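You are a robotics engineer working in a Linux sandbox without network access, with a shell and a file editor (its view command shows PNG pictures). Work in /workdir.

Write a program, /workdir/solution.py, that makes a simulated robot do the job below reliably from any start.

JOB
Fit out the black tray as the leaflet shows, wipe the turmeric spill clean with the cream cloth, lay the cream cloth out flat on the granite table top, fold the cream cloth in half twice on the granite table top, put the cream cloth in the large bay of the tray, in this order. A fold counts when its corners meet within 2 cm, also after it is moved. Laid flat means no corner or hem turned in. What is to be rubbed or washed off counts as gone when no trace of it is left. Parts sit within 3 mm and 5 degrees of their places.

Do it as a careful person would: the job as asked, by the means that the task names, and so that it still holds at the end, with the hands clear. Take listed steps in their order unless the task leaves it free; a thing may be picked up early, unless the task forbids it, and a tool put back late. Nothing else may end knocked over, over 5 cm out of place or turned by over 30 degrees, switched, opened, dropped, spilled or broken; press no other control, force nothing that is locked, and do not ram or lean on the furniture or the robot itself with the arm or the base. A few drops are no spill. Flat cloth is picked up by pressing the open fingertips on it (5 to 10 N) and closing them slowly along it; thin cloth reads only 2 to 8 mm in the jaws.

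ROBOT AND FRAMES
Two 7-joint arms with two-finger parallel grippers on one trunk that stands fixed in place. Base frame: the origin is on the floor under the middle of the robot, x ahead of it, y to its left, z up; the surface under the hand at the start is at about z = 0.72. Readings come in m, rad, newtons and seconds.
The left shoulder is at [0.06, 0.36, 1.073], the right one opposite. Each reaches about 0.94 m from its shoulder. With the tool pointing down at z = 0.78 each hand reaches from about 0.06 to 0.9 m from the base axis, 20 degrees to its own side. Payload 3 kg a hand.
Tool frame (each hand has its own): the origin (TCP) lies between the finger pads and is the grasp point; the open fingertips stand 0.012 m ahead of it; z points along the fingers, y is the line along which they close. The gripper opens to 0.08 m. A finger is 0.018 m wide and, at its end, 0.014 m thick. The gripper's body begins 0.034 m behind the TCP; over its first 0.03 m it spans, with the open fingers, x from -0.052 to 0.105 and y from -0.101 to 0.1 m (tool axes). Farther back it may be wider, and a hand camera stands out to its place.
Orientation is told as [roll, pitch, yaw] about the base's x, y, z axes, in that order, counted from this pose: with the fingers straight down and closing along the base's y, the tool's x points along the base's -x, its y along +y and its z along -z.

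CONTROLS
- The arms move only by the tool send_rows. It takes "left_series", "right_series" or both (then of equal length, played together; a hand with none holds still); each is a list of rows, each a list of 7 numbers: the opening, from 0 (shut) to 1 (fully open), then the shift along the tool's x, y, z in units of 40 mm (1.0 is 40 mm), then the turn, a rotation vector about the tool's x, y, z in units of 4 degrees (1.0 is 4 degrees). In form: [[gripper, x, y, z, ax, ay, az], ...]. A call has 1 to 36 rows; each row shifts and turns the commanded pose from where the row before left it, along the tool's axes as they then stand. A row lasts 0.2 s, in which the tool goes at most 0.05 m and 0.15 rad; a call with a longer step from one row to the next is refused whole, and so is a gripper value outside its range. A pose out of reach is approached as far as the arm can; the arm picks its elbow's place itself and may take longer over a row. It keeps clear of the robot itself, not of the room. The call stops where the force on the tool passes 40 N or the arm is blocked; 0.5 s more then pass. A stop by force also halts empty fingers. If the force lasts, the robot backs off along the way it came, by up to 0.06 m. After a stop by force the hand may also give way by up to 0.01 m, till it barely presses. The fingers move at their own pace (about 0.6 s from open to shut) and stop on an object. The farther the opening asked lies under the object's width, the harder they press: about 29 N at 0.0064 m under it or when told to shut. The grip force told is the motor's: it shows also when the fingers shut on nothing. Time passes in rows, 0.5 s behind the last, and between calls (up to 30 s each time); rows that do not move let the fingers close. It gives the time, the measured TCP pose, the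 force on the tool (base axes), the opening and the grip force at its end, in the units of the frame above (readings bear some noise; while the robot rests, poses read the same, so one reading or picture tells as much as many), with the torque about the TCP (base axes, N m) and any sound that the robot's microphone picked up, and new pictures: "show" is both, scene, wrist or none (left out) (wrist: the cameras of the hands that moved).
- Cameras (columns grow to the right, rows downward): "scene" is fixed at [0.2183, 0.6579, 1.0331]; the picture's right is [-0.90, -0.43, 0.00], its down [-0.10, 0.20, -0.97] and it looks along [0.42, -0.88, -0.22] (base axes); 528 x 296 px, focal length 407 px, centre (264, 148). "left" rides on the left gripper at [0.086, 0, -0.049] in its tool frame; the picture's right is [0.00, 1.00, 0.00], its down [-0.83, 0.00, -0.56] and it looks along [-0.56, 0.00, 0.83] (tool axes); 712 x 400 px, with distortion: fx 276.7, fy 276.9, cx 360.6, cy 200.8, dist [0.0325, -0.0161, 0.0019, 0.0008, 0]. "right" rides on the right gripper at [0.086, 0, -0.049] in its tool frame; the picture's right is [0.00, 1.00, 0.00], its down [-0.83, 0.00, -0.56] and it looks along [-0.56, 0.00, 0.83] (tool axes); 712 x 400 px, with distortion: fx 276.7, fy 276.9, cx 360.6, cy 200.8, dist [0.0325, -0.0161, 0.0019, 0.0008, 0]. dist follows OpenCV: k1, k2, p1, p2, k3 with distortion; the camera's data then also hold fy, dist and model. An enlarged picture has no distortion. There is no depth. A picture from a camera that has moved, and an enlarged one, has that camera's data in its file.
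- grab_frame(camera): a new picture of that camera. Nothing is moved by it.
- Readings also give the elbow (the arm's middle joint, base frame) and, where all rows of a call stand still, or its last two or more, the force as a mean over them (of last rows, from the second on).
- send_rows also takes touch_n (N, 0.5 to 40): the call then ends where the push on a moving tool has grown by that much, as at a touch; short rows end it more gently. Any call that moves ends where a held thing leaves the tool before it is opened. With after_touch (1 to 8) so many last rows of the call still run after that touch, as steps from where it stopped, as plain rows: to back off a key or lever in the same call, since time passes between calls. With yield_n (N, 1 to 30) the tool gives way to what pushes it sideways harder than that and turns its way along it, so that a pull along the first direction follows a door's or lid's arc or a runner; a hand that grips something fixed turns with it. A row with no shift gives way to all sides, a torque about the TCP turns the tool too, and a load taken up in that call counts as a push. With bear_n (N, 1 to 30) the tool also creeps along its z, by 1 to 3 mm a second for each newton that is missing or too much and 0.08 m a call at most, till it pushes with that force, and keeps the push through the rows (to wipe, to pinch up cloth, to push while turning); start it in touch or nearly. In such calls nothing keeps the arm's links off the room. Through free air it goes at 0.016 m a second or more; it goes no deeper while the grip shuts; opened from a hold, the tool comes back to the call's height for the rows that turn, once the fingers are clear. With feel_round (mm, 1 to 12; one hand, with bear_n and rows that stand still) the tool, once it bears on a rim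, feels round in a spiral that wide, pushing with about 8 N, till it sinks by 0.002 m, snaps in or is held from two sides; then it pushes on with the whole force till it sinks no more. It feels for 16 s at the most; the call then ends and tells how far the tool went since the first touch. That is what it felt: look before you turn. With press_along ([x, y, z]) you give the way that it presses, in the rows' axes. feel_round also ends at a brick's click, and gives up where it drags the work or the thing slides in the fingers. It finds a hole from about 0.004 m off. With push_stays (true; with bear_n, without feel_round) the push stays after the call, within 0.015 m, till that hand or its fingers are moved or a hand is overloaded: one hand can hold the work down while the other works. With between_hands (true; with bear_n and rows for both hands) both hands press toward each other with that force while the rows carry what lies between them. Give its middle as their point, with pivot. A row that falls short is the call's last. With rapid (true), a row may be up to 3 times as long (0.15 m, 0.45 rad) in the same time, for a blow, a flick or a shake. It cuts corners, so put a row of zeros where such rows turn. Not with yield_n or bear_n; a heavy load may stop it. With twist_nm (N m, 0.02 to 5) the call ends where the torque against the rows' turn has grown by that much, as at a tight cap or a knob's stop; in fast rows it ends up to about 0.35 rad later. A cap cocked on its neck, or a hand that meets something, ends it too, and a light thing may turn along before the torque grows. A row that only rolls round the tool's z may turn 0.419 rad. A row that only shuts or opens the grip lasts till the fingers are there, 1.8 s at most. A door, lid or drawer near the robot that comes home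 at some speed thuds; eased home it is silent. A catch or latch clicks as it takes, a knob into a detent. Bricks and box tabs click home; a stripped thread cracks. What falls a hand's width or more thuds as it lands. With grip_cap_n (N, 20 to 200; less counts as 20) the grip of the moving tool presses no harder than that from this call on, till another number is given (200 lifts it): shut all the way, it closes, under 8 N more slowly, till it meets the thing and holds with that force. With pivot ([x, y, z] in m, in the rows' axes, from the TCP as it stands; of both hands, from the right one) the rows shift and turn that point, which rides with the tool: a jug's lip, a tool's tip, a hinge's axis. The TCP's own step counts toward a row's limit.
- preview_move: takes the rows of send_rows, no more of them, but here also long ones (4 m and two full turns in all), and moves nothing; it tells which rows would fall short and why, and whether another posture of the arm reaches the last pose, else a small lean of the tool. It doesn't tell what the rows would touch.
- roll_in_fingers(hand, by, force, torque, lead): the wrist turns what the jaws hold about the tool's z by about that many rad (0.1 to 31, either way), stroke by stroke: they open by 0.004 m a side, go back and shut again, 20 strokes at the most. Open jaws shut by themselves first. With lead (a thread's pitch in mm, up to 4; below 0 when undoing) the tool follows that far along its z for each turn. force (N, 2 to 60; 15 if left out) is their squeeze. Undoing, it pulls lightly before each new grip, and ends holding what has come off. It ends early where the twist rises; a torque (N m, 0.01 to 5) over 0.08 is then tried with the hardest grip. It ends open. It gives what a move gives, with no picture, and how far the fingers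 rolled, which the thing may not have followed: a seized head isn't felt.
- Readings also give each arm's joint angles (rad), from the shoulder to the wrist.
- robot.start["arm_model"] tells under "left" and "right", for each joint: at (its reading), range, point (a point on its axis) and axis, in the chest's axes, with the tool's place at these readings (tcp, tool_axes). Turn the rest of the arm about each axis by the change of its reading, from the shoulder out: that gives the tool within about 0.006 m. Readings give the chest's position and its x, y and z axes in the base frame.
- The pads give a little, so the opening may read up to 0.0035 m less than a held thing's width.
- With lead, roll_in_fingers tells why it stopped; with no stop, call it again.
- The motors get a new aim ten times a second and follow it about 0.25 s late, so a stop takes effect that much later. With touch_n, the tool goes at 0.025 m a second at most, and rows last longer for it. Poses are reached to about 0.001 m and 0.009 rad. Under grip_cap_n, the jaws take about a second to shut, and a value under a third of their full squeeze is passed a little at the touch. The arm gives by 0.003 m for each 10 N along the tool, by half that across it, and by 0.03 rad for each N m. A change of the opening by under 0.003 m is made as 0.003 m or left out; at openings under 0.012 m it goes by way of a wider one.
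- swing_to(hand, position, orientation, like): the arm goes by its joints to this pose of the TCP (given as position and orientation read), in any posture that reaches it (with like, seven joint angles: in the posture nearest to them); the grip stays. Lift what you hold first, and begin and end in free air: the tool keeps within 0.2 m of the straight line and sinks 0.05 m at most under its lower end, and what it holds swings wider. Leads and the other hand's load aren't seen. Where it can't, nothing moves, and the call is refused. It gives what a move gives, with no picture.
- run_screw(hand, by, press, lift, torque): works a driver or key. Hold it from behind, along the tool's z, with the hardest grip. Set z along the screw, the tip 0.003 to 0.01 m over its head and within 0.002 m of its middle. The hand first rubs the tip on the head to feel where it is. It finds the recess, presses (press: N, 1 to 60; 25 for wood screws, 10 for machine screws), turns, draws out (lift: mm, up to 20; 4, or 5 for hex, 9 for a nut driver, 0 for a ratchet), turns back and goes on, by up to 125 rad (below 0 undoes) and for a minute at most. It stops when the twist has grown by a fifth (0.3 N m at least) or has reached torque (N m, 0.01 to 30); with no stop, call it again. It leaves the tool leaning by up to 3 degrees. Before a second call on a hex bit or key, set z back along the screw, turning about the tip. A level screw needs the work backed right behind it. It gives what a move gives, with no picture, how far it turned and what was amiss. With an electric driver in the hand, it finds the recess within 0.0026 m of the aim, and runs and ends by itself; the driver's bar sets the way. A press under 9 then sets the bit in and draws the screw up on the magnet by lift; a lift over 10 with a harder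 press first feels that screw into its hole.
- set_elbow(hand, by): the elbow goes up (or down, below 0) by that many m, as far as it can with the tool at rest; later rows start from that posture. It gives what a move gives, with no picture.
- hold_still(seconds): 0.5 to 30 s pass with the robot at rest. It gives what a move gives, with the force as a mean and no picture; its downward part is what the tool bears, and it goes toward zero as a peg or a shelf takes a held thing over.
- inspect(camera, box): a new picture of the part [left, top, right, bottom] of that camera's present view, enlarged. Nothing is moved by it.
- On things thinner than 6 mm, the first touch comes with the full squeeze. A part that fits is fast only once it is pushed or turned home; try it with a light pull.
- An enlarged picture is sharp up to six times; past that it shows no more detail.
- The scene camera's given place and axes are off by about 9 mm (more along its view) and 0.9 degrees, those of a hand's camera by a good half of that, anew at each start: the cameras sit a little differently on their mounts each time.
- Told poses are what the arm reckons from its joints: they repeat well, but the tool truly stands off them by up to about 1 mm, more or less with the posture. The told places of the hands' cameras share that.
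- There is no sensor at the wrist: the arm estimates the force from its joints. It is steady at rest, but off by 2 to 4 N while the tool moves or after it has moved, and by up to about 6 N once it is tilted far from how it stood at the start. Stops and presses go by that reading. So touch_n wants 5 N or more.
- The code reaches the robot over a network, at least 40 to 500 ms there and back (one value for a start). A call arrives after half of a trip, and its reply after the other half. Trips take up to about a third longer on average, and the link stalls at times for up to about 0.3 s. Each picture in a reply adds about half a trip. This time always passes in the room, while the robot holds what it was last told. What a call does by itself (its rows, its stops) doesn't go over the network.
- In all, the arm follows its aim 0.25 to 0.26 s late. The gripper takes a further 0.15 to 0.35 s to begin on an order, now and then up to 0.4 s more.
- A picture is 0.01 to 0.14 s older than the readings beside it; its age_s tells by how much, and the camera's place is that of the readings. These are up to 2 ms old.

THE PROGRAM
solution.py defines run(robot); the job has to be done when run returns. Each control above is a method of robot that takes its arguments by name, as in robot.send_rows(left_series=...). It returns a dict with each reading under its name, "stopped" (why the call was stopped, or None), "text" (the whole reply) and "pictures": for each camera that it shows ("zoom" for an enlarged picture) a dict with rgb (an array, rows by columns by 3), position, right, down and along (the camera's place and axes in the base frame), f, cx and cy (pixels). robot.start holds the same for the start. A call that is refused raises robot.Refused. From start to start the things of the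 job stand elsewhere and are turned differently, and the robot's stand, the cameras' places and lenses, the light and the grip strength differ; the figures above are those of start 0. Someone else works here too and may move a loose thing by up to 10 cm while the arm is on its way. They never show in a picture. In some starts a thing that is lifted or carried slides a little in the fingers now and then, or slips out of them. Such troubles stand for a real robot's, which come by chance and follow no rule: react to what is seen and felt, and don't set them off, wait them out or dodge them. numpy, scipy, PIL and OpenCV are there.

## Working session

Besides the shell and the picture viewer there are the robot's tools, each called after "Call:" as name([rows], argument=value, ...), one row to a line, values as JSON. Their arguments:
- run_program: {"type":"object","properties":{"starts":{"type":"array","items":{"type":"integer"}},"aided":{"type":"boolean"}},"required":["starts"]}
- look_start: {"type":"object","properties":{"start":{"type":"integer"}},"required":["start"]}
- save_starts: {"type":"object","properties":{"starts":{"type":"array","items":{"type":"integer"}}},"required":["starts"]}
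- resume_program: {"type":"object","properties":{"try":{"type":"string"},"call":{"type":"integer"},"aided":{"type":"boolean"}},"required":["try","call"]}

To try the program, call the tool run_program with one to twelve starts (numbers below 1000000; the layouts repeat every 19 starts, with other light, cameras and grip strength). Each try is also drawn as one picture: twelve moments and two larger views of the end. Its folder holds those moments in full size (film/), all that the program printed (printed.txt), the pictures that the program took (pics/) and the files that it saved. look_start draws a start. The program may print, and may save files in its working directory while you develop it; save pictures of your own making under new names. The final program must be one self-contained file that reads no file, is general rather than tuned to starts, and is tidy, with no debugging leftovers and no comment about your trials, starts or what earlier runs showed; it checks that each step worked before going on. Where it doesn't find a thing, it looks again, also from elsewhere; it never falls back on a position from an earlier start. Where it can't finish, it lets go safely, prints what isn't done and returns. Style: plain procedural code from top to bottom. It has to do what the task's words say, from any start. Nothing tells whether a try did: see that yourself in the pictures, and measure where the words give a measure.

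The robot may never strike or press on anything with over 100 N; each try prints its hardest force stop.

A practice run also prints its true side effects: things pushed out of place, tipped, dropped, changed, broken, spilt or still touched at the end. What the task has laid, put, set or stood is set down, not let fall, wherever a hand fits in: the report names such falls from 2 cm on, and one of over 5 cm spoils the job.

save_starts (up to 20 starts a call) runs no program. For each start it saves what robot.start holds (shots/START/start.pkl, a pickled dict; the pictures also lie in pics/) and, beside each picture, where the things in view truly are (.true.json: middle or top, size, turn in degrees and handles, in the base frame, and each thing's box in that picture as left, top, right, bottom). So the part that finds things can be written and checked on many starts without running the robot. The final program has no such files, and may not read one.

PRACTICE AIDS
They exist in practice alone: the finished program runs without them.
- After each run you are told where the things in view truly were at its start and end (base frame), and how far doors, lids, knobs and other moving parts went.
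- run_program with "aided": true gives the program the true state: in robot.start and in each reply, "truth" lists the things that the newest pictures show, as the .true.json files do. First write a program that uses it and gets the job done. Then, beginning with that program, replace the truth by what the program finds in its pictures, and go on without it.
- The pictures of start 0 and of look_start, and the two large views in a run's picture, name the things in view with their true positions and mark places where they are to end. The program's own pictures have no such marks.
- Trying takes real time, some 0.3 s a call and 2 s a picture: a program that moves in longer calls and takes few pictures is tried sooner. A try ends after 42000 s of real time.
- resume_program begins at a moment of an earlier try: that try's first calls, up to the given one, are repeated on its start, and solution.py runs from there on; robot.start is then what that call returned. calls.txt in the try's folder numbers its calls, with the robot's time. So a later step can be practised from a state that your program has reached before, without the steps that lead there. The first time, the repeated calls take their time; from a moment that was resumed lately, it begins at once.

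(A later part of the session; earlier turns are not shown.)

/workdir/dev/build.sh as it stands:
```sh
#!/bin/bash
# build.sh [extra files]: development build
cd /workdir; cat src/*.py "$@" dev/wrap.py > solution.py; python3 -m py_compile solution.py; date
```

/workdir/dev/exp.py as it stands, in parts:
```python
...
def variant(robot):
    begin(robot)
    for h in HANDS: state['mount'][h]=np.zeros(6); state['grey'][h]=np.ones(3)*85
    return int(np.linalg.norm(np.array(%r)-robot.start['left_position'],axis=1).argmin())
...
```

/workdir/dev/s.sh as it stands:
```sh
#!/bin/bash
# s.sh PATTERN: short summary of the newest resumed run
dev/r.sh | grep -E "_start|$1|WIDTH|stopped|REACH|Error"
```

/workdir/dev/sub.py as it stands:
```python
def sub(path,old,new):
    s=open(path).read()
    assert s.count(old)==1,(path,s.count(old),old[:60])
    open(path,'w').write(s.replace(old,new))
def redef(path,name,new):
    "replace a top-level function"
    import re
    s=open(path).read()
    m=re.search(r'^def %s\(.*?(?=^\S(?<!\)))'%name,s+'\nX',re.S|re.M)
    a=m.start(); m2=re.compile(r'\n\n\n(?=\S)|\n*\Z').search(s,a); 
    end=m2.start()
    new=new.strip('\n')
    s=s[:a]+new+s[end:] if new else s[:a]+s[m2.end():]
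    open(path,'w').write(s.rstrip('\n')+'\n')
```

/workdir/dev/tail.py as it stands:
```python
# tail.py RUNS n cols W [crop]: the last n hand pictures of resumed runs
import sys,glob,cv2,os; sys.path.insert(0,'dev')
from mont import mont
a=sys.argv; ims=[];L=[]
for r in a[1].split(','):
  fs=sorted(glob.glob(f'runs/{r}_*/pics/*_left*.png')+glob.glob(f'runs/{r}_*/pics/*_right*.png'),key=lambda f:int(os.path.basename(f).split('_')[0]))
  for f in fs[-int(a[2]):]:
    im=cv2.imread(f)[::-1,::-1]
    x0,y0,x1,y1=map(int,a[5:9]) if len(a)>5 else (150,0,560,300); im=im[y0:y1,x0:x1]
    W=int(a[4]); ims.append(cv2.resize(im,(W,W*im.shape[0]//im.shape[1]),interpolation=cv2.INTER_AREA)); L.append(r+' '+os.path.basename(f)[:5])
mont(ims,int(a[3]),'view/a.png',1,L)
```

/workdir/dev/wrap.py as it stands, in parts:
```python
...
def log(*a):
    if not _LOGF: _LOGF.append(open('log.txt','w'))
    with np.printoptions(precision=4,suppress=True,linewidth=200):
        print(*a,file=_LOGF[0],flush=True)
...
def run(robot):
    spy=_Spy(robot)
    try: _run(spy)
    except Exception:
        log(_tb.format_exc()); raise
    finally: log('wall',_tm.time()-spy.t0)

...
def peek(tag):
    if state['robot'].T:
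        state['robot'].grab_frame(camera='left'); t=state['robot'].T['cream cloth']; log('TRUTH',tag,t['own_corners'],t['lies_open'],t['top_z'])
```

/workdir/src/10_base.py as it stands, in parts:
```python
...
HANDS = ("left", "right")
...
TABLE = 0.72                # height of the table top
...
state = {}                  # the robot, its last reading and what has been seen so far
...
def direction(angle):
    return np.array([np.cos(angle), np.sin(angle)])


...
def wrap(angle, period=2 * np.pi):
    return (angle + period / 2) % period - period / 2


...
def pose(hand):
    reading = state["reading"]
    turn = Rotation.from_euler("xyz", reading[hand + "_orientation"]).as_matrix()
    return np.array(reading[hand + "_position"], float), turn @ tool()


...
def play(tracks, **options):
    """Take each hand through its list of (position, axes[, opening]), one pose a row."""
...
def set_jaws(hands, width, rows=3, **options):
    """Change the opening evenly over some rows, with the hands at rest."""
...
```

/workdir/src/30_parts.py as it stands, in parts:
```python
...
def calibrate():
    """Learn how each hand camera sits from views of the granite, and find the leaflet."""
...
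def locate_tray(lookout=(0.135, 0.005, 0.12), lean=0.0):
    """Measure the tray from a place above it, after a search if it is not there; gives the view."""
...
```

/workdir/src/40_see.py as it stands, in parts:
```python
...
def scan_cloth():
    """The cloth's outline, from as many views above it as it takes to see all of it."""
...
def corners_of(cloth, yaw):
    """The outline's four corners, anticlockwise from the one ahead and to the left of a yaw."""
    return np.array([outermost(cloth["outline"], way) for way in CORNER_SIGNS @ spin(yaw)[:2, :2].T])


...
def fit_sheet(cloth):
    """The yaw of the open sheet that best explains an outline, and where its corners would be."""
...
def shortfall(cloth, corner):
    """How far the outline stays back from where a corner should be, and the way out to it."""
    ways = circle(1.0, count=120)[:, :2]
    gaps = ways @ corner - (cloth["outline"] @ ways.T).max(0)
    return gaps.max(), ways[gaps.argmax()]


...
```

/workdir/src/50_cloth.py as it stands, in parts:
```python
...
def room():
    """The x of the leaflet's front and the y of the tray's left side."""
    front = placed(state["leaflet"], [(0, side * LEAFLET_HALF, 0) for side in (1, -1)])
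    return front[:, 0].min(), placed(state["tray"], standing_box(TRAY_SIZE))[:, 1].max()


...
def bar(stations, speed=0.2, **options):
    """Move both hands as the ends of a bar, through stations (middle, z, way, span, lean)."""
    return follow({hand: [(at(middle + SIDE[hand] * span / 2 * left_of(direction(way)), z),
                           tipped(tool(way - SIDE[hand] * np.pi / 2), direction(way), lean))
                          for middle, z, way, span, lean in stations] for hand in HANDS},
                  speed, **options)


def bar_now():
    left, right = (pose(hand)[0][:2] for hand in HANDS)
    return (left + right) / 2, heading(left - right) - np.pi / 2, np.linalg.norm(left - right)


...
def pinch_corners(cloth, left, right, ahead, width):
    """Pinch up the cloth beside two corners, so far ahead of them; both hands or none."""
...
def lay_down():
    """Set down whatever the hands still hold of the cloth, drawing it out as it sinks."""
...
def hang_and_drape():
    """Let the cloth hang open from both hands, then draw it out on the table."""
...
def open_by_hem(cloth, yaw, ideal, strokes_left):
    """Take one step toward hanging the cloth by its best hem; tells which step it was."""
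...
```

```bash
cd /workdir; python3 dev/f.py 068_start2 068_start16 | grep -v "^   !" | grep -v "  flat" | cut -c1-110 | head -70; grep -n "^def \|^#" dev/xl2.py | head -40
```

```text
== runs/068_start2
STAGE wiped 127 273.9
       TRUTH wiped  558,390,2 422,197,4 491,341,2 730,476,1
#135 t284 558,390,2 422,197,4 491,341,2 730,476,1 0.58 | 4 167 53 74 n 0
#142 t296 383,492,1 368,223,4 445,363,2 689,488,1 0.67 | 8 161 36 7 n 0
#150 t311 474,200,1 471,-70,4 542,71,2 773,216,1 0.67 | 40 8 6 160 n 0
       WIDTH 0.003 0.0038
#162 t346 673,206,16 662,-70,6 378,-65,1 387,216,1 0.92 | 8 26 29 7 n 0
#170 t365 731,25,14 453,22,6 445,303,1 726,308,1 0.91 | 38 5 1 39 n 0
#179 t390 732,-46,5 497,73,2 446,303,1 728,306,1 0.93 | 5 67 0 4 n 1
#188 t414 727,-48,5 502,42,2 446,301,1 728,306,1 0.96 | 8 48 -1 3 n 2
#197 t438 725,-49,5 457,-45,22 447,301,1 729,305,1 0.99 | 11 7 0 4 n 3
#205 t455 848,138,5 745,-114,22 461,-51,1 506,226,1 0.92 | 14 39 14 2 n 3
       WIDTH 0.0027 0.0019
#217 t488 382,237,1 401,-24,1 705,-56,16 661,211,5 0.9 | 19 21 34 -1 n 0
#225 t507 727,317,1 466,281,1 456,-21,17 721,43,5 0.9 | 17 19 40 0 n 0
#234 t532 730,315,1 467,281,1 455,-37,5 729,-40,1 0.98 | 16 8 5 1 n 1
#236 t533 730,315,1 467,281,1 455,-37,5 729,-40,1 0.98 | 16 8 5 1 n 4
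#244 t549 496,228,1 490,-33,1 737,-122,2 838,132,1 0.91 | 48 21 6 14 n 4
#252 t568 843,6,1 678,211,1 453,106,4 606,-123,1 0.79 | 19 72 86 0 n 4
#260 t586 645,248,1 470,56,1 559,-119,1 802,11,1 0.7 | 106 27 4 71 n 4
#268 t603 797,126,1 541,178,1 423,-30,6 681,-124,1 0.78 | 91 4 21 59 n 4
#276 t620 798,-32,1 662,191,1 429,144,5 545,-106,1 0.75 | 92 2 35 57 n 4
       WIDTH 0.003 0.0011
#288 t654 410,49,1 419,159,1 669,181,2 465,117,4 0.42 | 175 124 43 38 n 0
#296 t673 470,181,1 571,181,3 596,-72,2 535,122,4 0.41 | 235 3 7 161 n 0
#304 t693 663,-39,1 569,-75,1 460,165,1 578,-6,3 0.41 | 169 8 104 134 n 0
#311 t710 818,3,1 731,26,18 602,242,2 744,96,4 0.43 | 19 161 106 98 n 0
       SystemError: time cap
       wall 3732.092
== runs/068_start16
STAGE wiped 127 319.2
       TRUTH wiped  560,398,2 426,205,4 494,351,2 734,484,1
#135 t332 560,398,2 426,205,4 494,351,2 734,484,1 0.58 | 5 169 60 70 n 0
#144 t349 375,512,1 362,245,4 439,385,2 683,508,1 0.67 | 8 162 38 7 n 0
#152 t367 470,215,1 466,-53,4 539,88,2 771,228,1 0.68 | 6 161 45 10 n 0
       WIDTH 0.0023 0.0023
#166 t405 665,217,3 666,-58,6 382,-50,1 387,226,1 0.91 | 12 25 30 7 n 0
#174 t425 729,47,4 452,36,7 447,319,1 726,324,1 0.91 | 38 3 1 39 n 0
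#183 t453 728,40,3 449,30,7 447,316,1 725,325,1 0.91 | 13 25 32 8 n 1
#192 t480 730,36,2 452,37,7 448,316,1 727,323,1 0.91 | 37 3 4 37 n 2
#201 t507 735,-34,8 482,74,2 450,315,1 729,319,1 0.9 | 10 57 -4 9 n 3
#211 t530 848,134,15 626,-32,2 460,-33,1 509,241,1 0.8 | 11 115 39 6 n 3
       WIDTH 0.0023 0.0016
#225 t577 382,254,1 370,-23,2 663,-36,7 667,237,3 0.92 | 30 10 10 25 n 0
#233 t598 726,336,1 449,329,1 452,38,6 725,49,3 0.91 | 33 9 10 25 n 0
#242 t625 725,335,1 446,319,1 453,-33,10 722,-24,1 0.99 | 4 3 14 -2 n 1
STAGE flat 242 625.6
       TRUTH flat  725,335,1 446,319,1 453,-33,10 722,-24,1
       WIDTH 0.0023 0.0023
       near [0.471 0.324] [ 0.457 -0.028]
       TRUTH rel1  453,319,9 470,324,2 455,-34,5 467,-31,12
STAGE fold1 256 666.5
       TRUTH fold1  445,316,9 463,322,2 454,-34,3 460,-33,6
       size [ 5. -4. -0. 19.]
       strip [ 0.100 -0.434] -0.033 0.349
       strip [ 0.006 -0.005] -0.016 0.349
       strip [ 0.000 -0.000] 0.001 0.349
       WIDTH 0.0027
       SystemError: time cap
       wall 3722.613
1:def tilted(A,d,a):
3:def pinch(G,w=0.05,F=8,hover=0.79):
12:def two(pl,pr,w=0.045,F=8):
15:def bar(H,P,speed=0.2,settle=0):
18:def barnow(H):
22:def corners2(l,r,a=0.028,b=0.016):
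25:def down(h,p,A,z,w=0.0):
27:def sweep(h,p,d,L,z=0.737):
29:def topshot(Y,tag,X=0.52):
32:def slide(h,p,q,turn,w=0.06,F=8):
36:def stretch(Y=0.13,lean=0.3,zend=0.75,wopen=0.04):
42:def drape(H,end,way,l,tag,lean=0.15,zend=0.745,floor=TABLE,run_in=0.08,wopen=0.06):
49:def smooth(l,r,z,back=0.07,inset=0.012):
55:def foldover(goal,way,bite,H,lean=0.3,zend=0.752,wopen=0.08,tag=''):
64:def unpinch(h,w,z=0.742):
67:def wedge_grip(h,tip,out,a=0.025):
70:def close_anchored(G,F=8,step=0.006):
77:def land(G,w,F=8,hover=0.79,z=0.738):
82:def strip():
86:def both(tag):
88:def final(f,tag='end'):
91:def spread(G,d,roll=0.06,F=6,n=6):
97:def fold2(H,n,d,e,w,a,roll,lean,zend,b):
105:def pin_release(H,d,F=6,lift=0.003,L=0.05,n=5,tag=''):
109:def fold3(H,n,d,e,w,a,roll,b,extra=0.004,Hh=0.075,rollend=0.05,F=8):
116:def tip_pose(p,z,d,roll,yaw=None):
119:def edge_clamp(x,Y,roll=1.1,w=0.06,out=0.005):
126:def put_strip(x,y,ang):
132:def put_flat(x,y,ang):
141:def arc_fold(x,Y,g,HH,ZE,R1,rate=0.8):
148:def fold_two(Y,B,SHORT,HH=0.09,ZE=0.028,R1=0.6):
151:def stow(q,W,LIFT,ZP=0.736,bay=np.array([0.6025,-0.485])):
162:def arc_fold(x,Y,g,HH,ZE,R1,rate=0.8,yawf=0,leanf=0):
173:def path_fold(x,Y,g,P,wopen=0.04):
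182:def put_narrow(x,y):
190:def fold_one(w=0.04,a=0.017,b=0.016,H=0.085):
196:def arcP(HH,ZE=0.028,R1=0.6,rate=0.8,yaw=0):
199:def pinned_sweep(p,d,L,z,w,gap=0.115,F=12,pinat=None,tag='',**kw):
209:def stow(q,W,LIFT=0.04,OUT=0.005,F=6,roll=0,bay=np.array([0.6025,-0.485]),ZE=0.746):
217:def stow2(p,W,yaw,F=10,LIFT=0.09,bay=np.array([0.6025,-0.485]),off=np.zeros(2),FO=6):
```

```bash
cd /workdir; sed -n 22,24p dev/xl2.py; sed -n 36,54p dev/xl2.py; grep -n "drape(\|stretch(" dev/x[0-9]*.py dev/y[0-9]*.py | cut -c1-210 | head -40; cat dev/exp.py | head -30; cat dev/r.sh dev/t.sh
```

```text
def corners2(l,r,a=0.028,b=0.016):
    e=unit(l-r); n=-left_of(e)
    return l-b*e+a*n,r+b*e+a*n
def stretch(Y=0.13,lean=0.3,zend=0.75,wopen=0.04):
    H=HANDS; p,a,s=barnow(H)
    if not bar(H,[(p+0.05*direction(a),0.88,a,s,0),((0.46,Y),1.08,0,s,0),((0.33,Y),1.08,0,s,0)],settle=4): raise RuntimeError('lost')
    bar(H,[((0.37,Y),1.045,0,s,0),((0.45,Y),0.99,0,s,0),((0.65,Y),zend+0.03,0,s,lean),((0.685,Y),zend,0,s,lean)])
    set_jaws(H,wopen,rows=1); bar(H,[((0.71,Y),0.82,0,s,lean/2)],0.12)
    return topshot(Y,'free')
def drape(H,end,way,l,tag,lean=0.15,zend=0.745,floor=TABLE,run_in=0.08,wopen=0.06):
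    p,a,s=barnow(H); d=direction(way); end=np.array(end); z=floor+TIP+l
    p0=end-(l+0.03+run_in)*d
    bar(H,[(p,z+0.015,a,s,0)],0.12)
    bar(H,[(p0,z+0.015,way,s,0)],0.15,settle=3); cloth_truth('hung'+tag)
    bar(H,[(p0+run_in*d,z-0.015,way,s,0),(end-0.025*d,zend+0.015,way,s,lean),(end,zend,way,s,lean)],0.12); cloth_truth('laid'+tag,H[-1])
    set_jaws(H,wopen,rows=1); bar(H,[(end+0.005*d,zend+0.075,way,s,0)],0.1)
def smooth(l,r,z,back=0.07,inset=0.012):
    "stroke outward over the far corners l, r"
    a=heading(l-r)-np.pi/2; d=direction(a); p=(l+r)/2; s=np.linalg.norm(l-r)-2*inset
    for h in HANDS: state['grip'][h]=0.0; rise(h,0.79)
    bar(HANDS,[(p-back*d,0.79,a,s,0)],0.15); bar(HANDS,[(p-back*d,z+0.001,a,s,0)],0.08,settle=1)
    bar(HANDS,[(p-back*d,z,a,s,0),(p+0.012*d,z,a,s,0),(p+0.02*d,z+0.01,a,s,0)],0.07); bar(HANDS,[(p+0.02*d,0.8,a,s,0)])
dev/x10.py:8:    c=stretch(zend=[0.75,0.75,0.765][v//2%3],wopen=[0.04,0.08,0.08][v//2%3])
dev/x10.py:17:    drape(HANDS,(0.66,0.15),0,L-w/2+0.012,'1')
dev/x10.py:22:    drape(R,(0.53,-0.07),-np.pi/2,L2-0.03+0.015,'2',zend=0.75)
dev/x10.py:26:    if A: drape(R,(0.6025,-0.485-0.06),-np.pi/2,L2-0.03+0.015,'3',zend=0.755,floor=0.738,lean=0,run_in=0.06,wopen=0.045)
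dev/x10.py:27:    else: drape(R,(0.6025+0.07,-0.485),0,L2-0.03+0.015,'3',zend=0.757,floor=0.738,lean=0,run_in=0.06,wopen=0.045)
dev/x12.py:9:    c=stretch(zend=0.755,wopen=0.08)
dev/x12.py:35:        cloth_truth('pinched3',h); drape(R,(0.58,0.13),g,0.15,'3',zend=0.755,lean=0)
dev/x12.py:39:        cloth_truth('pinched3',h); drape(R,(0.6,0.1),g,0.1,'3',zend=0.755,lean=0)
dev/x6.py:24:        if two(c[1]+0.015*e+0.028*n,V+[-0.01,0.0][v-10]*e+0.028*n): stretch(0.25)
dev/x6.py:29:        if v<10 and two(*corners2(l,r)): stretch(0.2,[0,-0.3][v%2])
dev/x7.py:11:    c=stretch(0.15,[0,-0.3,-0.3][v%3])
dev/x8.py:9:    c=stretch(0.15)
dev/x9.py:8:    c=stretch()
# exp.py EXP.py...: development build for cloth-only experiments; variant = index of the start in 38,57,...
import sys,pickle,subprocess
K=[pickle.load(open(f'shots/{19*k}/start.pkl','rb'))['left_position'] for k in range(2,14)]
open('/tmp/res.py','w').write('''

def variant(robot):
    begin(robot)
    for h in HANDS: state['mount'][h]=np.zeros(6); state['grey'][h]=np.ones(3)*85
    return int(np.linalg.norm(np.array(%r)-robot.start['left_position'],axis=1).argmin())
def cloth_truth(tag='',cam='scene'):
    r=state['robot'].grab_frame(camera=cam); t=state['robot'].T['cream cloth']
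    log('TRUTH',tag,t['own_corners'],t['lies_open'],t['top_z'],{k:v for k,v in t.items() if k not in ('centre','own_corners','lies_open','top_z','name','corners')} or '', '' if any('cloth' in x['name'] for x in r['truth']) else 'STALE')
    return np.array(t['own_corners'])
'''%[list(map(float,k)) for k in K]+''.join(open(f).read() for f in sys.argv[1:]))
subprocess.run(['dev/build.sh','/tmp/res.py'])
#!/bin/bash
# r.sh: summary of the newest resumed run
d=$(ls -d runs/* | tail -1); r=${d#runs/}; echo $r; python dev/tr.py ${r%%_*} ${r#*start} . | tail -n +2; grep -E "WIDTH|stopped in|reach|Error|NOTE" $d/log.txt | sed 's/.*stopped in/stopped in/; s/; the commanded.*//' | sed "s,.*out of reach.*,REACH," | cut -c1-140
#!/bin/bash
dev/s.sh "$1"; r=$(ls runs | tail -1); python dev/tail.py ${r%%_*} ${2:-3} ${2:-3} ${3:-330} 100 0 610 400; date +%H:%M
```

```bash
cd /workdir; ls runs/068_start5/pics | awk -F_ '$1>=125 && $1<=160' | tr '\n' ' '; ls runs/068_start5/film; sed -n '/^  #125 /,/^  #137 /p' runs/068_start5/log.txt | cut -c1-200
```

```text
127_right.json 127_right.png 130_left.json 130_left.png 132_left.json 132_left.png 134_left.json 134_left.png 136_left.json 136_left.png 138_right.json 138_right.png 144_left.json 144_left.png 146_left.json 146_left.png 153_left.json 153_left.png 155_left.json 155_left.png 00_0s.png
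01_38s.png
02_64s.png
03_86s.png
04_126s.png
05_158s.png
06_203s.png
07_261s.png
08_326s.png
09_404s.png
10_507s.png
11_627s.png
  #125 grab_frame left ([[0.472, 0.175, 0.721], [0.469, -0.092, 0.724], [0.541, 0.049, 0.722], [0.772, 0.191, 0.721]], 0.68) SPILL
sheet [0.5951 0.0527] 3.115412714809878 [np.float64(0.006), np.float64(0.159), np.float64(0.044), np.float64(0.011)] 0
  #126 273.6 send_  L [0.5013, 0.1588, 0.7951] [-0.004, -0.002, -1.588] F[-0.2, 0.8, -0.3] w0.0448 R [0.4983, -0.0749, 0.7938] [-0.005, 0.002, 1.553] F[0.7, -0.5, -2.5] w0.0451 
  #127 grab_frame left ([[0.472, 0.175, 0.721], [0.469, -0.092, 0.724], [0.541, 0.049, 0.722], [0.772, 0.191, 0.721]], 0.68) SPILL
unmoved [0, 0]
  #128 275.9 send_  L [0.5017, 0.1588, 0.7374] [0.002, 0.002, -1.587] F[1.8, 0.3, -1.4] w0.0448 R [0.4977, -0.0748, 0.7391] [-0.005, 0.004, 1.553] F[-1.0, 0.2, -1.8] w0.0451 
  #129 277.8 send_ {'bear_n': 8, 'grip_cap_n': 200} L [0.5026, 0.1581, 0.734] [0.003, 0.0, -1.587] F[2.1, -0.8, 5.1] w0.0448 R [0.4983, -0.0745, 0.734] [-0.002, 0.0, 1.557] F[0.1, 0.3, 7.3] w0.0451 
  #130 287.2 send_ {'bear_n': 8} L [0.5028, 0.1584, 0.7339] [0.007, -0.003, -1.59] F[-1.1, -0.7, 14.2] w0.0062 R [0.4988, -0.0748, 0.7338] [-0.002, -0.004, 1.557] F[0.0, -1.1, 8.6] w0.0027 
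WIDTH 0.0062 0.0027
  #131 288.8 send_  L [0.5018, 0.1588, 0.7449] [0.002, 0.004, -1.588] F[1.6, -1.3, -1.0] w0.0027 R [0.498, -0.0757, 0.7447] [0.003, -0.002, 1.555] F[0.4, -0.8, -1.5] w0.0027 
WIDTH 0.0027 0.0027
  #132 293.0 send_  L [0.3299, 0.1615, 1.0789] [0.0, -0.003, -1.573] F[1.4, 0.5, -1.3] w0.0027 R [0.3287, -0.0759, 1.0799] [-0.003, -0.002, 1.566] F[0.4, -1.4, -1.7] w0.0027 
  #133 296.6 send_  L [0.6861, 0.1596, 0.7508] [-0.299, 0.002, -1.572] F[-0.3, 0.4, 0.0] w0.0027 R [0.6854, -0.0758, 0.7499] [0.299, 0.007, 1.574] F[-2.0, -1.5, 0.6] w0.0027 
  #134 298.5 send_  L [0.6857, 0.1598, 0.7504] [-0.299, 0.002, -1.572] F[-0.1, 0.5, -0.5] w0.0397 R [0.6854, -0.0758, 0.7497] [0.299, 0.007, 1.574] F[-2.1, -3.1, 1.5] w0.0397 
  #135 300.1 send_  L [0.7095, 0.1592, 0.8206] [-0.148, 0.002, -1.571] F[1.3, 1.6, -1.0] w0.0397 R [0.7096, -0.0763, 0.8196] [0.157, -0.002, 1.576] F[-0.7, -1.6, 0.2] w0.0397 
  #136 303.7 send_  L [0.5359, 0.0417, 1.0405] [-0.002, 0.298, 0.004] F[1.4, -1.1, -1.6] w0.0797 R [0.3777, -0.4392, 0.9881] [0.004, -0.007, -0.005] F[-0.1, -0.8, -1.9] w0.0397 
  #137 grab_frame left ([[0.674, 0.18, 0.722], [0.663, -0.098, 0.726], [0.379, -0.092, 0.721], [0.39, 0.188, 0.721]], 0.91) SPILL
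```

```bash
cd /workdir; cat > dev/z1.py <<'E'
def drape_back(lean,z,wopen,mode):
    middle, way, span = bar_now()
    top = np.array([min(0.75, room()[0] - 0.08), middle[1]])
    s=span+0.002
    st=[(middle + 0.08 * direction(way), TABLE + 0.16, way, span, 0),(top-(0.04,0),TABLE+0.36,0,s,0),(top,TABLE+0.36,0,s,0)]
    if not bar(st,settle=4): lay_down(); return
    peek('hung')
    cut=state['A']-0.028
    end=top-(0.345-cut,0)
    st=[(top-(0.04,0),TABLE+0.325-cut,0,s,0),(top-(0.12,0),TABLE+0.27-cut,0,s,0),(end+(0.035,0),TABLE+0.06+cut,0,s,lean)]
    if cut>0.005: st+=[(end-(cut*0.6,0),TABLE+z+cut,0,s,lean)]
    st+=[(end,TABLE+z,0,s,lean)]
    if not bar(st,settle=1): lay_down(); return
    peek('landed')
    if mode=='press':
        play({h:[pose(h)]*4 for h in HANDS},bear_n=5)
        ws=np.linspace(0.012,wopen,6)
        play({h:[(pose(h)[0]-(w/2,0,0),pose(h)[1],w) for w in list(ws)+[wopen]*2] for h in HANDS},bear_n=5)
        end=end-(wopen/2,0)
    else: set_jaws(HANDS,wopen,rows=1)
    bar([(end, TABLE + 0.1, 0, span, lean/2)], speed=0.12)
    state["cloth"] = end + (0.15, 0)
VAR=[(0.028,0.045,0.3,0.03,0.05,''),(0.028,0.045,0,0.018,0.08,''),(0.028,0.045,0,0.018,0.06,'press'),(0.028,0.045,0.5,0.04,0.05,''),
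     (0.028,0.045,0.3,0.02,0.08,''),(0.017,0.04,0.3,0.025,0.08,''),(0.017,0.04,0,0.018,0.08,''),(0.063,0.045,0.3,0.025,0.08,''),
     (0.063,0.045,0,0.018,0.06,'press'),(0.045,0.045,0.3,0.025,0.08,''),(0.045,0.045,0,0.018,0.06,'press'),(0.028,0.045,0.15,0.05,0.08,'')]
def run(robot):
    v=variant(robot)
    calibrate(); 
    if state['tray'] is None: locate_tray()
    A,W,*P=VAR[v]; state['A']=A; log('VAR',VAR[v])
    g=globals(); pc=pinch_corners
    g['pinch_corners']=lambda c,l,r,a,w: pc(c,l,r,A,W)
    g['hang_and_drape']=lambda: drape_back(*P)
    n=0; left=2
    for _ in range(9):
        cloth=scan_cloth(); yaw,ideal=fit_sheet(cloth)
        log("sheet", cloth["centre"], yaw, [round(shortfall(cloth, c)[0], 3) for c in ideal], n)
        if n>=3: break
        if n:
            c=corners_of(cloth,0)
            if pinch_corners(cloth,c[1],c[2],0,0): hang_and_drape()
            n+=1
        else:
            step=open_by_hem(cloth,yaw,ideal,left); left-=step=='stroke'; n+=step=='drape'
E
python3 - <<'E'
import sys; sys.path.insert(0,'dev')
from sub import *
sub('dev/wrap.py',"log(_tb.format_exc()); raise","log(_tb.format_exc()); print('EXC',_tb.format_exc().split('\\n')[-2])")
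E
python3 dev/exp.py dev/z1.py
```

```text
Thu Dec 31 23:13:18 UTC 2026
```

Call:
run_program(starts=[38,57,76,95,114,133,152,171,190,209,228,247], aided=true)

```text
start 38: the program ran to its end; ended at 180 s after 78 calls; force stops 3, the hardest at 57 N; side effects: none; picture: runs/069_start38/film.png
truly, at the start (base frame, m): yellow rack middle [0.742, -0.272, 0.734], turned -100.0 degrees; white soap tub middle [0.706, -0.069, 0.742], turned -57.0 degrees; green scourer middle [0.601, -0.287, 0.73], turned 88.0 degrees; cream cloth middle [0.582, 0.195, 0.725], its own corners [[0.594, 0.227, 0.725], [0.382, 0.143, 0.724], [0.515, 0.233, 0.722], [0.785, 0.244, 0.721]], 57% lying open; turmeric spill middle [0.59, -0.15, 0.72], turned -90.0 degrees; granite table top top [0.65, -0.15, 0.72], turned -90.0 degrees; large bay of the tray top [0.603, -0.485, 0.724], turned -90.0 degrees; black tray middle [0.645, -0.485, 0.733], turned -90.0 degrees
truly, at the end (base frame, m): yellow rack middle [0.742, -0.272, 0.734], turned -100.0 degrees; white soap tub middle [0.706, -0.069, 0.742], turned -57.0 degrees; green scourer middle [0.601, -0.287, 0.73], turned 88.0 degrees; cream cloth middle [0.513, 0.05, 0.721], its own corners [[0.333, 0.191, 0.721], [0.338, -0.083, 0.721], [0.682, -0.081, 0.741], [0.683, 0.195, 0.722]], 100% lying open; turmeric spill middle [0.59, -0.15, 0.72], turned -90.0 degrees; granite table top top [0.65, -0.15, 0.72], turned -90.0 degrees; large bay of the tray top [0.603, -0.485, 0.724], turned -90.0 degrees; black tray middle [0.645, -0.485, 0.733], turned -90.0 degrees

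start 57: the program ran to its end; ended at 161 s after 72 calls; force stops 0; side effects: none; picture: runs/069_start57/film.png
truly, at the start (base frame, m): yellow rack middle [0.742, -0.272, 0.734], turned -100.0 degrees; white soap tub middle [0.706, -0.069, 0.742], turned -57.0 degrees; green scourer middle [0.601, -0.287, 0.73], turned 88.0 degrees; cream cloth middle [0.582, 0.195, 0.725], its own corners [[0.594, 0.227, 0.725], [0.382, 0.143, 0.724], [0.515, 0.233, 0.722], [0.785, 0.244, 0.721]], 57% lying open; turmeric spill middle [0.59, -0.15, 0.72], turned -90.0 degrees; granite table top top [0.65, -0.15, 0.72], turned -90.0 degrees; large bay of the tray top [0.602, -0.485, 0.724], turned -90.0 degrees; black tray middle [0.645, -0.485, 0.733], turned -90.0 degrees
truly, at the end (base frame, m): yellow rack middle [0.742, -0.272, 0.734], turned -100.0 degrees; white soap tub middle [0.706, -0.069, 0.742], turned -57.0 degrees; green scourer middle [0.601, -0.287, 0.73], turned 88.0 degrees; cream cloth middle [0.511, 0.028, 0.723], its own corners [[0.345, 0.183, 0.721], [0.405, -0.062, 0.721], [0.665, -0.129, 0.721], [0.693, 0.15, 0.722]], 92% lying open; turmeric spill middle [0.59, -0.15, 0.72], turned -90.0 degrees; granite table top top [0.65, -0.15, 0.72], turned -90.0 degrees; large bay of the tray top [0.602, -0.485, 0.724], turned -90.0 degrees; black tray middle [0.645, -0.485, 0.733], turned -90.0 degrees

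start 76: the program ran to its end; ended at 174 s after 71 calls; force stops 0; side effects: none; picture: runs/069_start76/film.png
truly, at the start (base frame, m): yellow rack middle [0.742, -0.272, 0.734], turned -100.0 degrees; white soap tub middle [0.706, -0.069, 0.742], turned -57.0 degrees; green scourer middle [0.601, -0.287, 0.73], turned 88.0 degrees; cream cloth middle [0.582, 0.195, 0.725], its own corners [[0.594, 0.227, 0.725], [0.382, 0.143, 0.724], [0.515, 0.233, 0.722], [0.785, 0.244, 0.721]], 57% lying open; turmeric spill middle [0.59, -0.15, 0.72], turned -90.0 degrees; granite table top top [0.65, -0.15, 0.72], turned -90.0 degrees; large bay of the tray top [0.603, -0.485, 0.724], turned -90.0 degrees; black tray middle [0.645, -0.485, 0.733], turned -90.0 degrees
truly, at the end (base frame, m): yellow rack middle [0.742, -0.272, 0.734], turned -100.0 degrees; white soap tub middle [0.706, -0.069, 0.742], turned -57.0 degrees; green scourer middle [0.601, -0.287, 0.73], turned 88.0 degrees; cream cloth middle [0.47, 0.05, 0.725], its own corners [[0.426, 0.203, 0.721], [0.426, -0.069, 0.721], [0.605, -0.103, 0.721], [0.628, 0.178, 0.722]], 71% lying open; turmeric spill middle [0.59, -0.15, 0.72], turned -90.0 degrees; granite table top top [0.65, -0.15, 0.72], turned -90.0 degrees; large bay of the tray top [0.603, -0.485, 0.724], turned -90.0 degrees; black tray middle [0.645, -0.485, 0.733], turned -90.0 degrees

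start 95: the program ran to its end; ended at 163 s after 74 calls; force stops 0; side effects: none; picture: runs/069_start95/film.png
truly, at the start (base frame, m): yellow rack middle [0.742, -0.272, 0.734], turned -100.0 degrees; white soap tub middle [0.706, -0.069, 0.742], turned -57.0 degrees; green scourer middle [0.601, -0.287, 0.73], turned 88.0 degrees; cream cloth middle [0.582, 0.195, 0.725], its own corners [[0.594, 0.227, 0.725], [0.382, 0.143, 0.724], [0.515, 0.233, 0.722], [0.785, 0.244, 0.721]], 57% lying open; turmeric spill middle [0.59, -0.15, 0.72], turned -90.0 degrees; granite table top top [0.65, -0.15, 0.72], turned -90.0 degrees; large bay of the tray top [0.602, -0.485, 0.724], turned -90.0 degrees; black tray middle [0.645, -0.485, 0.733], turned -90.0 degrees
truly, at the end (base frame, m): yellow rack middle [0.742, -0.272, 0.734], turned -100.0 degrees; white soap tub middle [0.706, -0.069, 0.742], turned -57.0 degrees; green scourer middle [0.601, -0.287, 0.73], turned 88.0 degrees; cream cloth middle [0.507, 0.04, 0.721], its own corners [[0.327, 0.176, 0.721], [0.332, -0.098, 0.722], [0.683, -0.092, 0.731], [0.678, 0.185, 0.722]], 100% lying open; turmeric spill middle [0.59, -0.15, 0.72], turned -90.0 degrees; granite table top top [0.65, -0.15, 0.72], turned -90.0 degrees; large bay of the tray top [0.602, -0.485, 0.724], turned -90.0 degrees; black tray middle [0.645, -0.485, 0.733], turned -90.0 degrees

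start 114: the program ran to its end; ended at 169 s after 70 calls; force stops 3, the hardest at 55 N; side effects: none; picture: runs/069_start114/film.png
truly, at the start (base frame, m): yellow rack middle [0.742, -0.272, 0.734], turned -100.0 degrees; white soap tub middle [0.706, -0.069, 0.742], turned -57.0 degrees; green scourer middle [0.601, -0.287, 0.73], turned 88.0 degrees; cream cloth middle [0.582, 0.195, 0.725], its own corners [[0.594, 0.227, 0.725], [0.382, 0.143, 0.724], [0.515, 0.233, 0.722], [0.785, 0.244, 0.721]], 57% lying open; turmeric spill middle [0.59, -0.15, 0.72], turned -90.0 degrees; granite table top top [0.65, -0.15, 0.72], turned -90.0 degrees; large bay of the tray top [0.603, -0.485, 0.724], turned -90.0 degrees; black tray middle [0.645, -0.485, 0.733], turned -90.0 degrees; leaflet middle [0.934, -0.135, 0.853], turned -96.0 degrees
truly, at the end (base frame, m): yellow rack middle [0.742, -0.272, 0.734], turned -100.0 degrees; white soap tub middle [0.706, -0.069, 0.742], turned -57.0 degrees; green scourer middle [0.601, -0.287, 0.73], turned 88.0 degrees; cream cloth middle [0.527, 0.042, 0.723], its own corners [[0.372, 0.183, 0.721], [0.37, -0.095, 0.721], [0.684, -0.091, 0.741], [0.687, 0.184, 0.722]], 91% lying open; turmeric spill middle [0.59, -0.15, 0.72], turned -90.0 degrees; granite table top top [0.65, -0.15, 0.72], turned -90.0 degrees; large bay of the tray top [0.603, -0.485, 0.724], turned -90.0 degrees; black tray middle [0.645, -0.485, 0.733], turned -90.0 degrees

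start 133: the program ran to its end; ended at 175 s after 72 calls; force stops 0; side effects: none; picture: runs/069_start133/film.png
truly, at the start (base frame, m): yellow rack middle [0.742, -0.272, 0.734], turned -100.0 degrees; white soap tub middle [0.706, -0.069, 0.742], turned -57.0 degrees; green scourer middle [0.601, -0.287, 0.73], turned 88.0 degrees; cream cloth middle [0.582, 0.195, 0.725], its own corners [[0.594, 0.227, 0.725], [0.382, 0.143, 0.724], [0.515, 0.233, 0.722], [0.785, 0.244, 0.721]], 57% lying open; turmeric spill middle [0.59, -0.15, 0.72], turned -90.0 degrees; granite table top top [0.65, -0.15, 0.72], turned -90.0 degrees; large bay of the tray top [0.602, -0.485, 0.724], turned -90.0 degrees; black tray middle [0.645, -0.485, 0.733], turned -90.0 degrees; leaflet middle [0.934, -0.135, 0.853], turned -96.0 degrees
truly, at the end (base frame, m): yellow rack middle [0.742, -0.272, 0.734], turned -100.0 degrees; white soap tub middle [0.711, -0.069, 0.742], turned -60.0 degrees; green scourer middle [0.601, -0.287, 0.73], turned 88.0 degrees; cream cloth middle [0.523, 0.048, 0.722], its own corners [[0.344, 0.185, 0.721], [0.354, -0.091, 0.721], [0.685, -0.081, 0.721], [0.693, 0.192, 0.722]], 99% lying open; turmeric spill middle [0.59, -0.15, 0.72], turned -90.0 degrees; granite table top top [0.65, -0.15, 0.72], turned -90.0 degrees; large bay of the tray top [0.602, -0.485, 0.724], turned -90.0 degrees; leaflet middle [0.934, -0.135, 0.853], turned -96.0 degrees

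start 152: the program ran to its end; ended at 183 s after 70 calls; force stops 0; side effects: none; picture: runs/069_start152/film.png
truly, at the start (base frame, m): yellow rack middle [0.742, -0.272, 0.734], turned -100.0 degrees; white soap tub middle [0.706, -0.069, 0.742], turned -57.0 degrees; green scourer middle [0.601, -0.287, 0.73], turned 88.0 degrees; cream cloth middle [0.582, 0.195, 0.725], its own corners [[0.594, 0.227, 0.725], [0.382, 0.143, 0.724], [0.515, 0.233, 0.722], [0.785, 0.244, 0.721]], 57% lying open; turmeric spill middle [0.59, -0.15, 0.72], turned -90.0 degrees; granite table top top [0.65, -0.15, 0.72], turned -90.0 degrees; large bay of the tray top [0.603, -0.485, 0.724], turned -90.0 degrees; black tray middle [0.645, -0.485, 0.733], turned -90.0 degrees
truly, at the end (base frame, m): yellow rack middle [0.742, -0.272, 0.734], turned -100.0 degrees; white soap tub middle [0.706, -0.069, 0.742], turned -57.0 degrees; green scourer middle [0.601, -0.287, 0.73], turned 88.0 degrees; cream cloth middle [0.525, 0.043, 0.721], its own corners [[0.351, 0.183, 0.721], [0.352, -0.094, 0.723], [0.68, -0.08, 0.721], [0.696, 0.19, 0.722]], 99% lying open; turmeric spill middle [0.59, -0.15, 0.72], turned -90.0 degrees; granite table top top [0.65, -0.15, 0.72], turned -90.0 degrees; large bay of the tray top [0.603, -0.485, 0.724], turned -90.0 degrees; black tray middle [0.645, -0.485, 0.733], turned -90.0 degrees

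start 171: the program ran to its end; ended at 155 s after 74 calls; force stops 0; side effects: none; picture: runs/069_start171/film.png
truly, at the start (base frame, m): yellow rack middle [0.742, -0.272, 0.734], turned -100.0 degrees; white soap tub middle [0.706, -0.069, 0.742], turned -57.0 degrees; green scourer middle [0.601, -0.287, 0.73], turned 88.0 degrees; cream cloth middle [0.582, 0.195, 0.725], its own corners [[0.594, 0.227, 0.725], [0.382, 0.143, 0.724], [0.515, 0.233, 0.722], [0.785, 0.244, 0.721]], 57% lying open; turmeric spill middle [0.59, -0.15, 0.72], turned -90.0 degrees; granite table top top [0.65, -0.15, 0.72], turned -90.0 degrees; large bay of the tray top [0.602, -0.485, 0.724], turned -90.0 degrees; black tray middle [0.645, -0.485, 0.733], turned -90.0 degrees
truly, at the end (base frame, m): yellow rack middle [0.742, -0.272, 0.734], turned -100.0 degrees; white soap tub middle [0.706, -0.069, 0.742], turned -57.0 degrees; green scourer middle [0.601, -0.287, 0.73], turned 88.0 degrees; cream cloth middle [0.491, 0.056, 0.723], its own corners [[0.408, 0.188, 0.721], [0.401, -0.076, 0.721], [0.658, -0.055, 0.721], [0.614, 0.218, 0.722]], 73% lying open; turmeric spill middle [0.59, -0.15, 0.72], turned -90.0 degrees; granite table top top [0.65, -0.15, 0.72], turned -90.0 degrees; large bay of the tray top [0.602, -0.485, 0.724], turned -90.0 degrees; black tray middle [0.645, -0.485, 0.733], turned -90.0 degrees

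start 190: the program ran to its end; ended at 154 s after 69 calls; force stops 0; side effects: none; picture: runs/069_start190/film.png
truly, at the start (base frame, m): yellow rack middle [0.742, -0.272, 0.734], turned -100.0 degrees; white soap tub middle [0.706, -0.069, 0.742], turned -57.0 degrees; green scourer middle [0.601, -0.287, 0.73], turned 88.0 degrees; cream cloth middle [0.582, 0.195, 0.725], its own corners [[0.594, 0.227, 0.725], [0.382, 0.143, 0.724], [0.515, 0.233, 0.722], [0.785, 0.244, 0.721]], 57% lying open; turmeric spill middle [0.59, -0.15, 0.72], turned -90.0 degrees; granite table top top [0.65, -0.15, 0.72], turned -90.0 degrees; large bay of the tray top [0.603, -0.485, 0.724], turned -90.0 degrees; black tray middle [0.645, -0.485, 0.733], turned -90.0 degrees
truly, at the end (base frame, m): yellow rack middle [0.742, -0.272, 0.734], turned -100.0 degrees; white soap tub middle [0.706, -0.069, 0.742], turned -57.0 degrees; green scourer middle [0.601, -0.287, 0.73], turned 88.0 degrees; cream cloth middle [0.498, 0.028, 0.724], its own corners [[0.426, 0.177, 0.721], [0.351, -0.081, 0.727], [0.632, -0.132, 0.721], [0.676, 0.144, 0.722]], 81% lying open; turmeric spill middle [0.59, -0.15, 0.72], turned -90.0 degrees; granite table top top [0.65, -0.15, 0.72], turned -90.0 degrees; large bay of the tray top [0.603, -0.485, 0.724], turned -90.0 degrees

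start 209: the program ran to its end; ended at 157 s after 74 calls; force stops 0; side effects: none; picture: runs/069_start209/film.png
truly, at the start (base frame, m): yellow rack middle [0.742, -0.272, 0.734], turned -100.0 degrees; white soap tub middle [0.706, -0.069, 0.742], turned -57.0 degrees; green scourer middle [0.601, -0.287, 0.73], turned 88.0 degrees; cream cloth middle [0.582, 0.195, 0.725], its own corners [[0.594, 0.227, 0.725], [0.382, 0.143, 0.724], [0.515, 0.233, 0.722], [0.785, 0.244, 0.721]], 57% lying open; turmeric spill middle [0.59, -0.15, 0.72], turned -90.0 degrees; granite table top top [0.65, -0.15, 0.72], turned -90.0 degrees; large bay of the tray top [0.603, -0.485, 0.724], turned -90.0 degrees; black tray middle [0.645, -0.485, 0.733], turned -90.0 degrees
truly, at the end (base frame, m): yellow rack middle [0.742, -0.272, 0.734], turned -100.0 degrees; white soap tub middle [0.706, -0.069, 0.742], turned -57.0 degrees; green scourer middle [0.601, -0.287, 0.73], turned 88.0 degrees; cream cloth middle [0.514, 0.042, 0.722], its own corners [[0.373, 0.192, 0.721], [0.336, -0.082, 0.722], [0.678, -0.09, 0.721], [0.678, 0.185, 0.722]], 93% lying open; turmeric spill middle [0.59, -0.15, 0.72], turned -90.0 degrees; granite table top top [0.65, -0.15, 0.72], turned -90.0 degrees; large bay of the tray top [0.603, -0.485, 0.724], turned -90.0 degrees; black tray middle [0.645, -0.485, 0.733], turned -90.0 degrees

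start 228: the program ran to its end; ended at 133 s after 63 calls; force stops 0; side effects: none; picture: runs/069_start228/film.png
truly, at the start (base frame, m): yellow rack middle [0.742, -0.272, 0.734], turned -100.0 degrees; white soap tub middle [0.706, -0.069, 0.742], turned -57.0 degrees; green scourer middle [0.601, -0.287, 0.73], turned 88.0 degrees; cream cloth middle [0.582, 0.195, 0.725], its own corners [[0.594, 0.227, 0.725], [0.382, 0.143, 0.724], [0.515, 0.233, 0.722], [0.785, 0.244, 0.721]], 57% lying open; turmeric spill middle [0.59, -0.15, 0.72], turned -90.0 degrees; granite table top top [0.65, -0.15, 0.72], turned -90.0 degrees; large bay of the tray top [0.603, -0.485, 0.724], turned -90.0 degrees; black tray middle [0.645, -0.485, 0.733], turned -90.0 degrees
truly, at the end (base frame, m): yellow rack middle [0.742, -0.272, 0.734], turned -100.0 degrees; white soap tub middle [0.704, -0.069, 0.742], turned -54.0 degrees; green scourer middle [0.601, -0.287, 0.73], turned 88.0 degrees; cream cloth middle [0.49, 0.028, 0.722], its own corners [[0.395, 0.183, 0.721], [0.328, -0.07, 0.721], [0.641, -0.125, 0.721], [0.677, 0.148, 0.722]], 91% lying open; turmeric spill middle [0.59, -0.15, 0.72], turned -90.0 degrees; granite table top top [0.65, -0.15, 0.72], turned -90.0 degrees; large bay of the tray top [0.603, -0.485, 0.724], turned -90.0 degrees; black tray middle [0.645, -0.485, 0.733], turned -90.0 degrees

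start 247: the program ran to its end; ended at 180 s after 74 calls; force stops 0; side effects: none; picture: runs/069_start247/film.png
truly, at the start (base frame, m): yellow rack middle [0.742, -0.272, 0.734], turned -100.0 degrees; white soap tub middle [0.706, -0.069, 0.742], turned -57.0 degrees; green scourer middle [0.601, -0.287, 0.73], turned 88.0 degrees; cream cloth middle [0.582, 0.195, 0.725], its own corners [[0.594, 0.227, 0.725], [0.382, 0.143, 0.724], [0.515, 0.233, 0.722], [0.785, 0.244, 0.721]], 57% lying open; turmeric spill middle [0.59, -0.15, 0.72], turned -90.0 degrees; granite table top top [0.65, -0.15, 0.72], turned -90.0 degrees; large bay of the tray top [0.603, -0.485, 0.724], turned -90.0 degrees; black tray middle [0.645, -0.485, 0.733], turned -90.0 degrees
truly, at the end (base frame, m): yellow rack middle [0.742, -0.272, 0.734], turned -100.0 degrees; white soap tub middle [0.706, -0.069, 0.742], turned -57.0 degrees; green scourer middle [0.601, -0.287, 0.73], turned 88.0 degrees; cream cloth middle [0.499, 0.053, 0.724], its own corners [[0.387, 0.191, 0.722], [0.339, -0.062, 0.723], [0.679, -0.066, 0.734], [0.606, 0.188, 0.722]], 84% lying open; turmeric spill middle [0.59, -0.15, 0.72], turned -90.0 degrees; granite table top top [0.65, -0.15, 0.72], turned -90.0 degrees; large bay of the tray top [0.603, -0.485, 0.724], turned -90.0 degrees
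```

```bash
cd /workdir; for s in 38 57 76 95 114 133 152 171 190 209 228 247; do python3 dev/f.py 069_start$s | grep -E "VAR|WIDTH|n [123]|   !" | sed 's/^ *//; s/#[0-9]* t[0-9]* //' | cut -c1-110; done
```

```text
VAR (0.028, 0.045, 0.3, 0.03, 0.05, '')
WIDTH 0.0029 0.0025
337,188,5 332,-87,2 681,-81,24 682,193,2 0.98 | 8 1 5 -17 n 1
! 47 stopped in row 8 (right hand): the held thing left the tool; the commanded pose is now the measured one
WIDTH 0.0025 0.0025
335,189,1 331,-79,1 682,-85,16 684,192,2 1.0 | 5 2 12 -16 n 2
! 65 stopped in row 2 (left hand): the force on the tool passed its limit at 55 N (the readings are from after
! 66 stopped in row 4 (left hand): the force on the tool passed its limit at 57 N (the readings are from after
! 67 stopped in row 2 (left hand): the force on the tool passed its limit at 49 N (the readings are from after
WIDTH 0.0025 0.0029
333,191,1 338,-83,1 682,-81,21 683,195,2 1.0 | 8 1 7 -20 n 3
VAR (0.028, 0.045, 0, 0.018, 0.08, '')
WIDTH 0.003 0.0026
357,194,8 355,-74,1 679,-74,36 664,188,2 0.93 | 45 1 14 -19 n 1
WIDTH 0.0026 0.0026
356,192,1 416,-75,1 682,-95,9 695,183,2 0.9 | 34 -18 29 8 n 2
WIDTH 0.0026 0.0086
345,183,1 405,-62,1 665,-129,1 693,150,2 0.92 | 55 12 14 4 n 3
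VAR (0.028, 0.045, 0, 0.018, 0.06, 'press')
WIDTH 0.0025 0.0023
403,201,1 400,-76,1 679,-73,27 637,197,2 0.81 | 14 -17 80 5 n 1
WIDTH 0.0023 0.0023
403,206,2 396,-73,1 650,-79,1 636,199,2 0.82 | 9 62 82 0 n 2
WIDTH 0.0023 0.0025
426,203,1 426,-69,1 605,-103,1 628,178,2 0.71 | 114 7 10 92 n 3
VAR (0.028, 0.045, 0.5, 0.04, 0.05, '')
WIDTH 0.0026 0.0026
332,178,1 332,-94,1 681,-88,19 682,189,2 1.0 | 3 4 9 -18 n 1
WIDTH 0.0026 0.0033
332,178,1 331,-96,1 685,-95,9 683,182,2 1.0 | 4 3 7 -9 n 2
WIDTH 0.0026 0.0026
327,176,1 332,-98,2 683,-92,11 678,185,2 1.0 | 4 3 7 -14 n 3
VAR (0.028, 0.045, 0.3, 0.02, 0.08, '')
WIDTH 0.0027 0.0025
! 37 stopped in row 1 (left hand): the force on the tool passed its limit at 55 N (the readings are from after
366,178,1 381,-96,1 679,-87,33 666,178,2 0.89 | 56 0 15 25 n 1
! 45 stopped in row 8 (left hand): the held thing left the tool; the commanded pose is now the measured one st
WIDTH 0.0025 0.0025
! 53 stopped in row 1 (left hand): the force on the tool passed its limit at 50 N (the readings are from after
364,181,1 368,-96,1 683,-93,23 686,182,2 0.93 | 33 1 8 10 n 2
WIDTH 0.0027 0.003
! 67 stopped in row 1 (left hand): the force on the tool passed its limit at 54 N (the readings are from after
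372,183,1 370,-95,1 684,-91,21 687,184,2 0.91 | 38 3 5 21 n 3
VAR (0.017, 0.04, 0.3, 0.025, 0.08, '')
WIDTH 0.0027 0.003
353,183,1 350,-91,1 679,-87,33 700,183,2 0.99 | 9 1 7 -11 n 1
WIDTH 0.0027 0.0024
347,183,1 354,-93,1 686,-86,1 697,185,2 0.97 | 10 0 6 -17 n 2
WIDTH 0.0027 0.0024
344,185,1 354,-91,1 685,-81,1 693,192,2 0.99 | 10 0 7 -20 n 3
VAR (0.017, 0.04, 0, 0.018, 0.08, '')
WIDTH 0.0027 0.0025
347,178,1 354,-96,2 663,-77,1 699,185,2 0.99 | 4 -1 8 -14 n 1
! 45 stopped in row 7 (right hand): the held thing left the tool; the commanded pose is now the measured one
WIDTH 0.0027 0.0025
346,179,1 353,-96,2 673,-77,1 697,189,2 0.99 | 6 1 6 -16 n 2
WIDTH 0.003 0.003
351,183,1 352,-94,3 680,-80,1 696,190,2 0.99 | 6 5 5 -17 n 3
VAR (0.063, 0.045, 0.3, 0.025, 0.08, '')
WIDTH 0.0026 0.0026
371,183,1 373,-91,3 668,-90,3 669,187,2 0.84 | 58 0 8 60 n 1
WIDTH 0.0078 0.0065
376,184,1 376,-89,2 645,-107,2 664,170,2 0.81 | 16 76 71 -1 n 2
WIDTH 0.0032 0.0112
408,188,1 401,-76,1 658,-55,1 614,218,2 0.73 | 114 1 2 98 n 3
VAR (0.063, 0.045, 0, 0.018, 0.06, 'press')
WIDTH 0.0031 0.0024
340,189,1 351,-88,1 657,-44,1 602,228,2 0.82 | 16 73 51 15 n 1
WIDTH 0.0 0.0036
327,181,1 342,-86,8 652,-53,1 604,219,2 0.83 | 8 62 -9 -1 n 2
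WIDTH 0.0055 0.0048
426,177,1 351,-81,7 632,-132,1 676,144,2 0.81 | 62 9 7 61 n 3
VAR (0.045, 0.045, 0.3, 0.025, 0.08, '')
WIDTH 0.002 0.0025
367,187,1 335,-84,3 675,-124,1 708,146,2 0.97 | 15 14 10 1 n 1
WIDTH 0.0022 0.0025
343,182,1 344,-93,2 680,-86,2 675,189,2 0.97 | 20 4 7 -22 n 2
WIDTH 0.0031 0.0028
373,192,1 336,-82,2 678,-90,1 678,185,2 0.93 | 6 4 31 11 n 3
VAR (0.045, 0.045, 0, 0.018, 0.06, 'press')
WIDTH 0.0026 0.0026
390,181,1 335,-75,1 674,-92,1 674,184,2 0.93 | 6 -6 20 15 n 1
WIDTH 0.0 0.0018
396,183,1 330,-72,1 658,-106,1 675,170,2 0.92 | 19 13 9 31 n 2
WIDTH 0.0 0.0026
395,183,1 328,-70,1 641,-125,1 677,148,2 0.91 | 5 37 37 5 n 3
VAR (0.028, 0.045, 0.15, 0.05, 0.08, '')
WIDTH 0.0029 0.0025
332,187,5 324,-89,2 679,-93,1 650,181,2 0.97 | 5 -4 33 0 n 1
WIDTH 0.003 0.003
359,189,1 322,-75,2 682,-82,1 669,196,2 0.95 | 6 24 24 -20 n 2
WIDTH 0.0025 0.003
387,191,2 339,-62,3 679,-66,14 606,188,2 0.84 | 56 40 21 4 n 3
```

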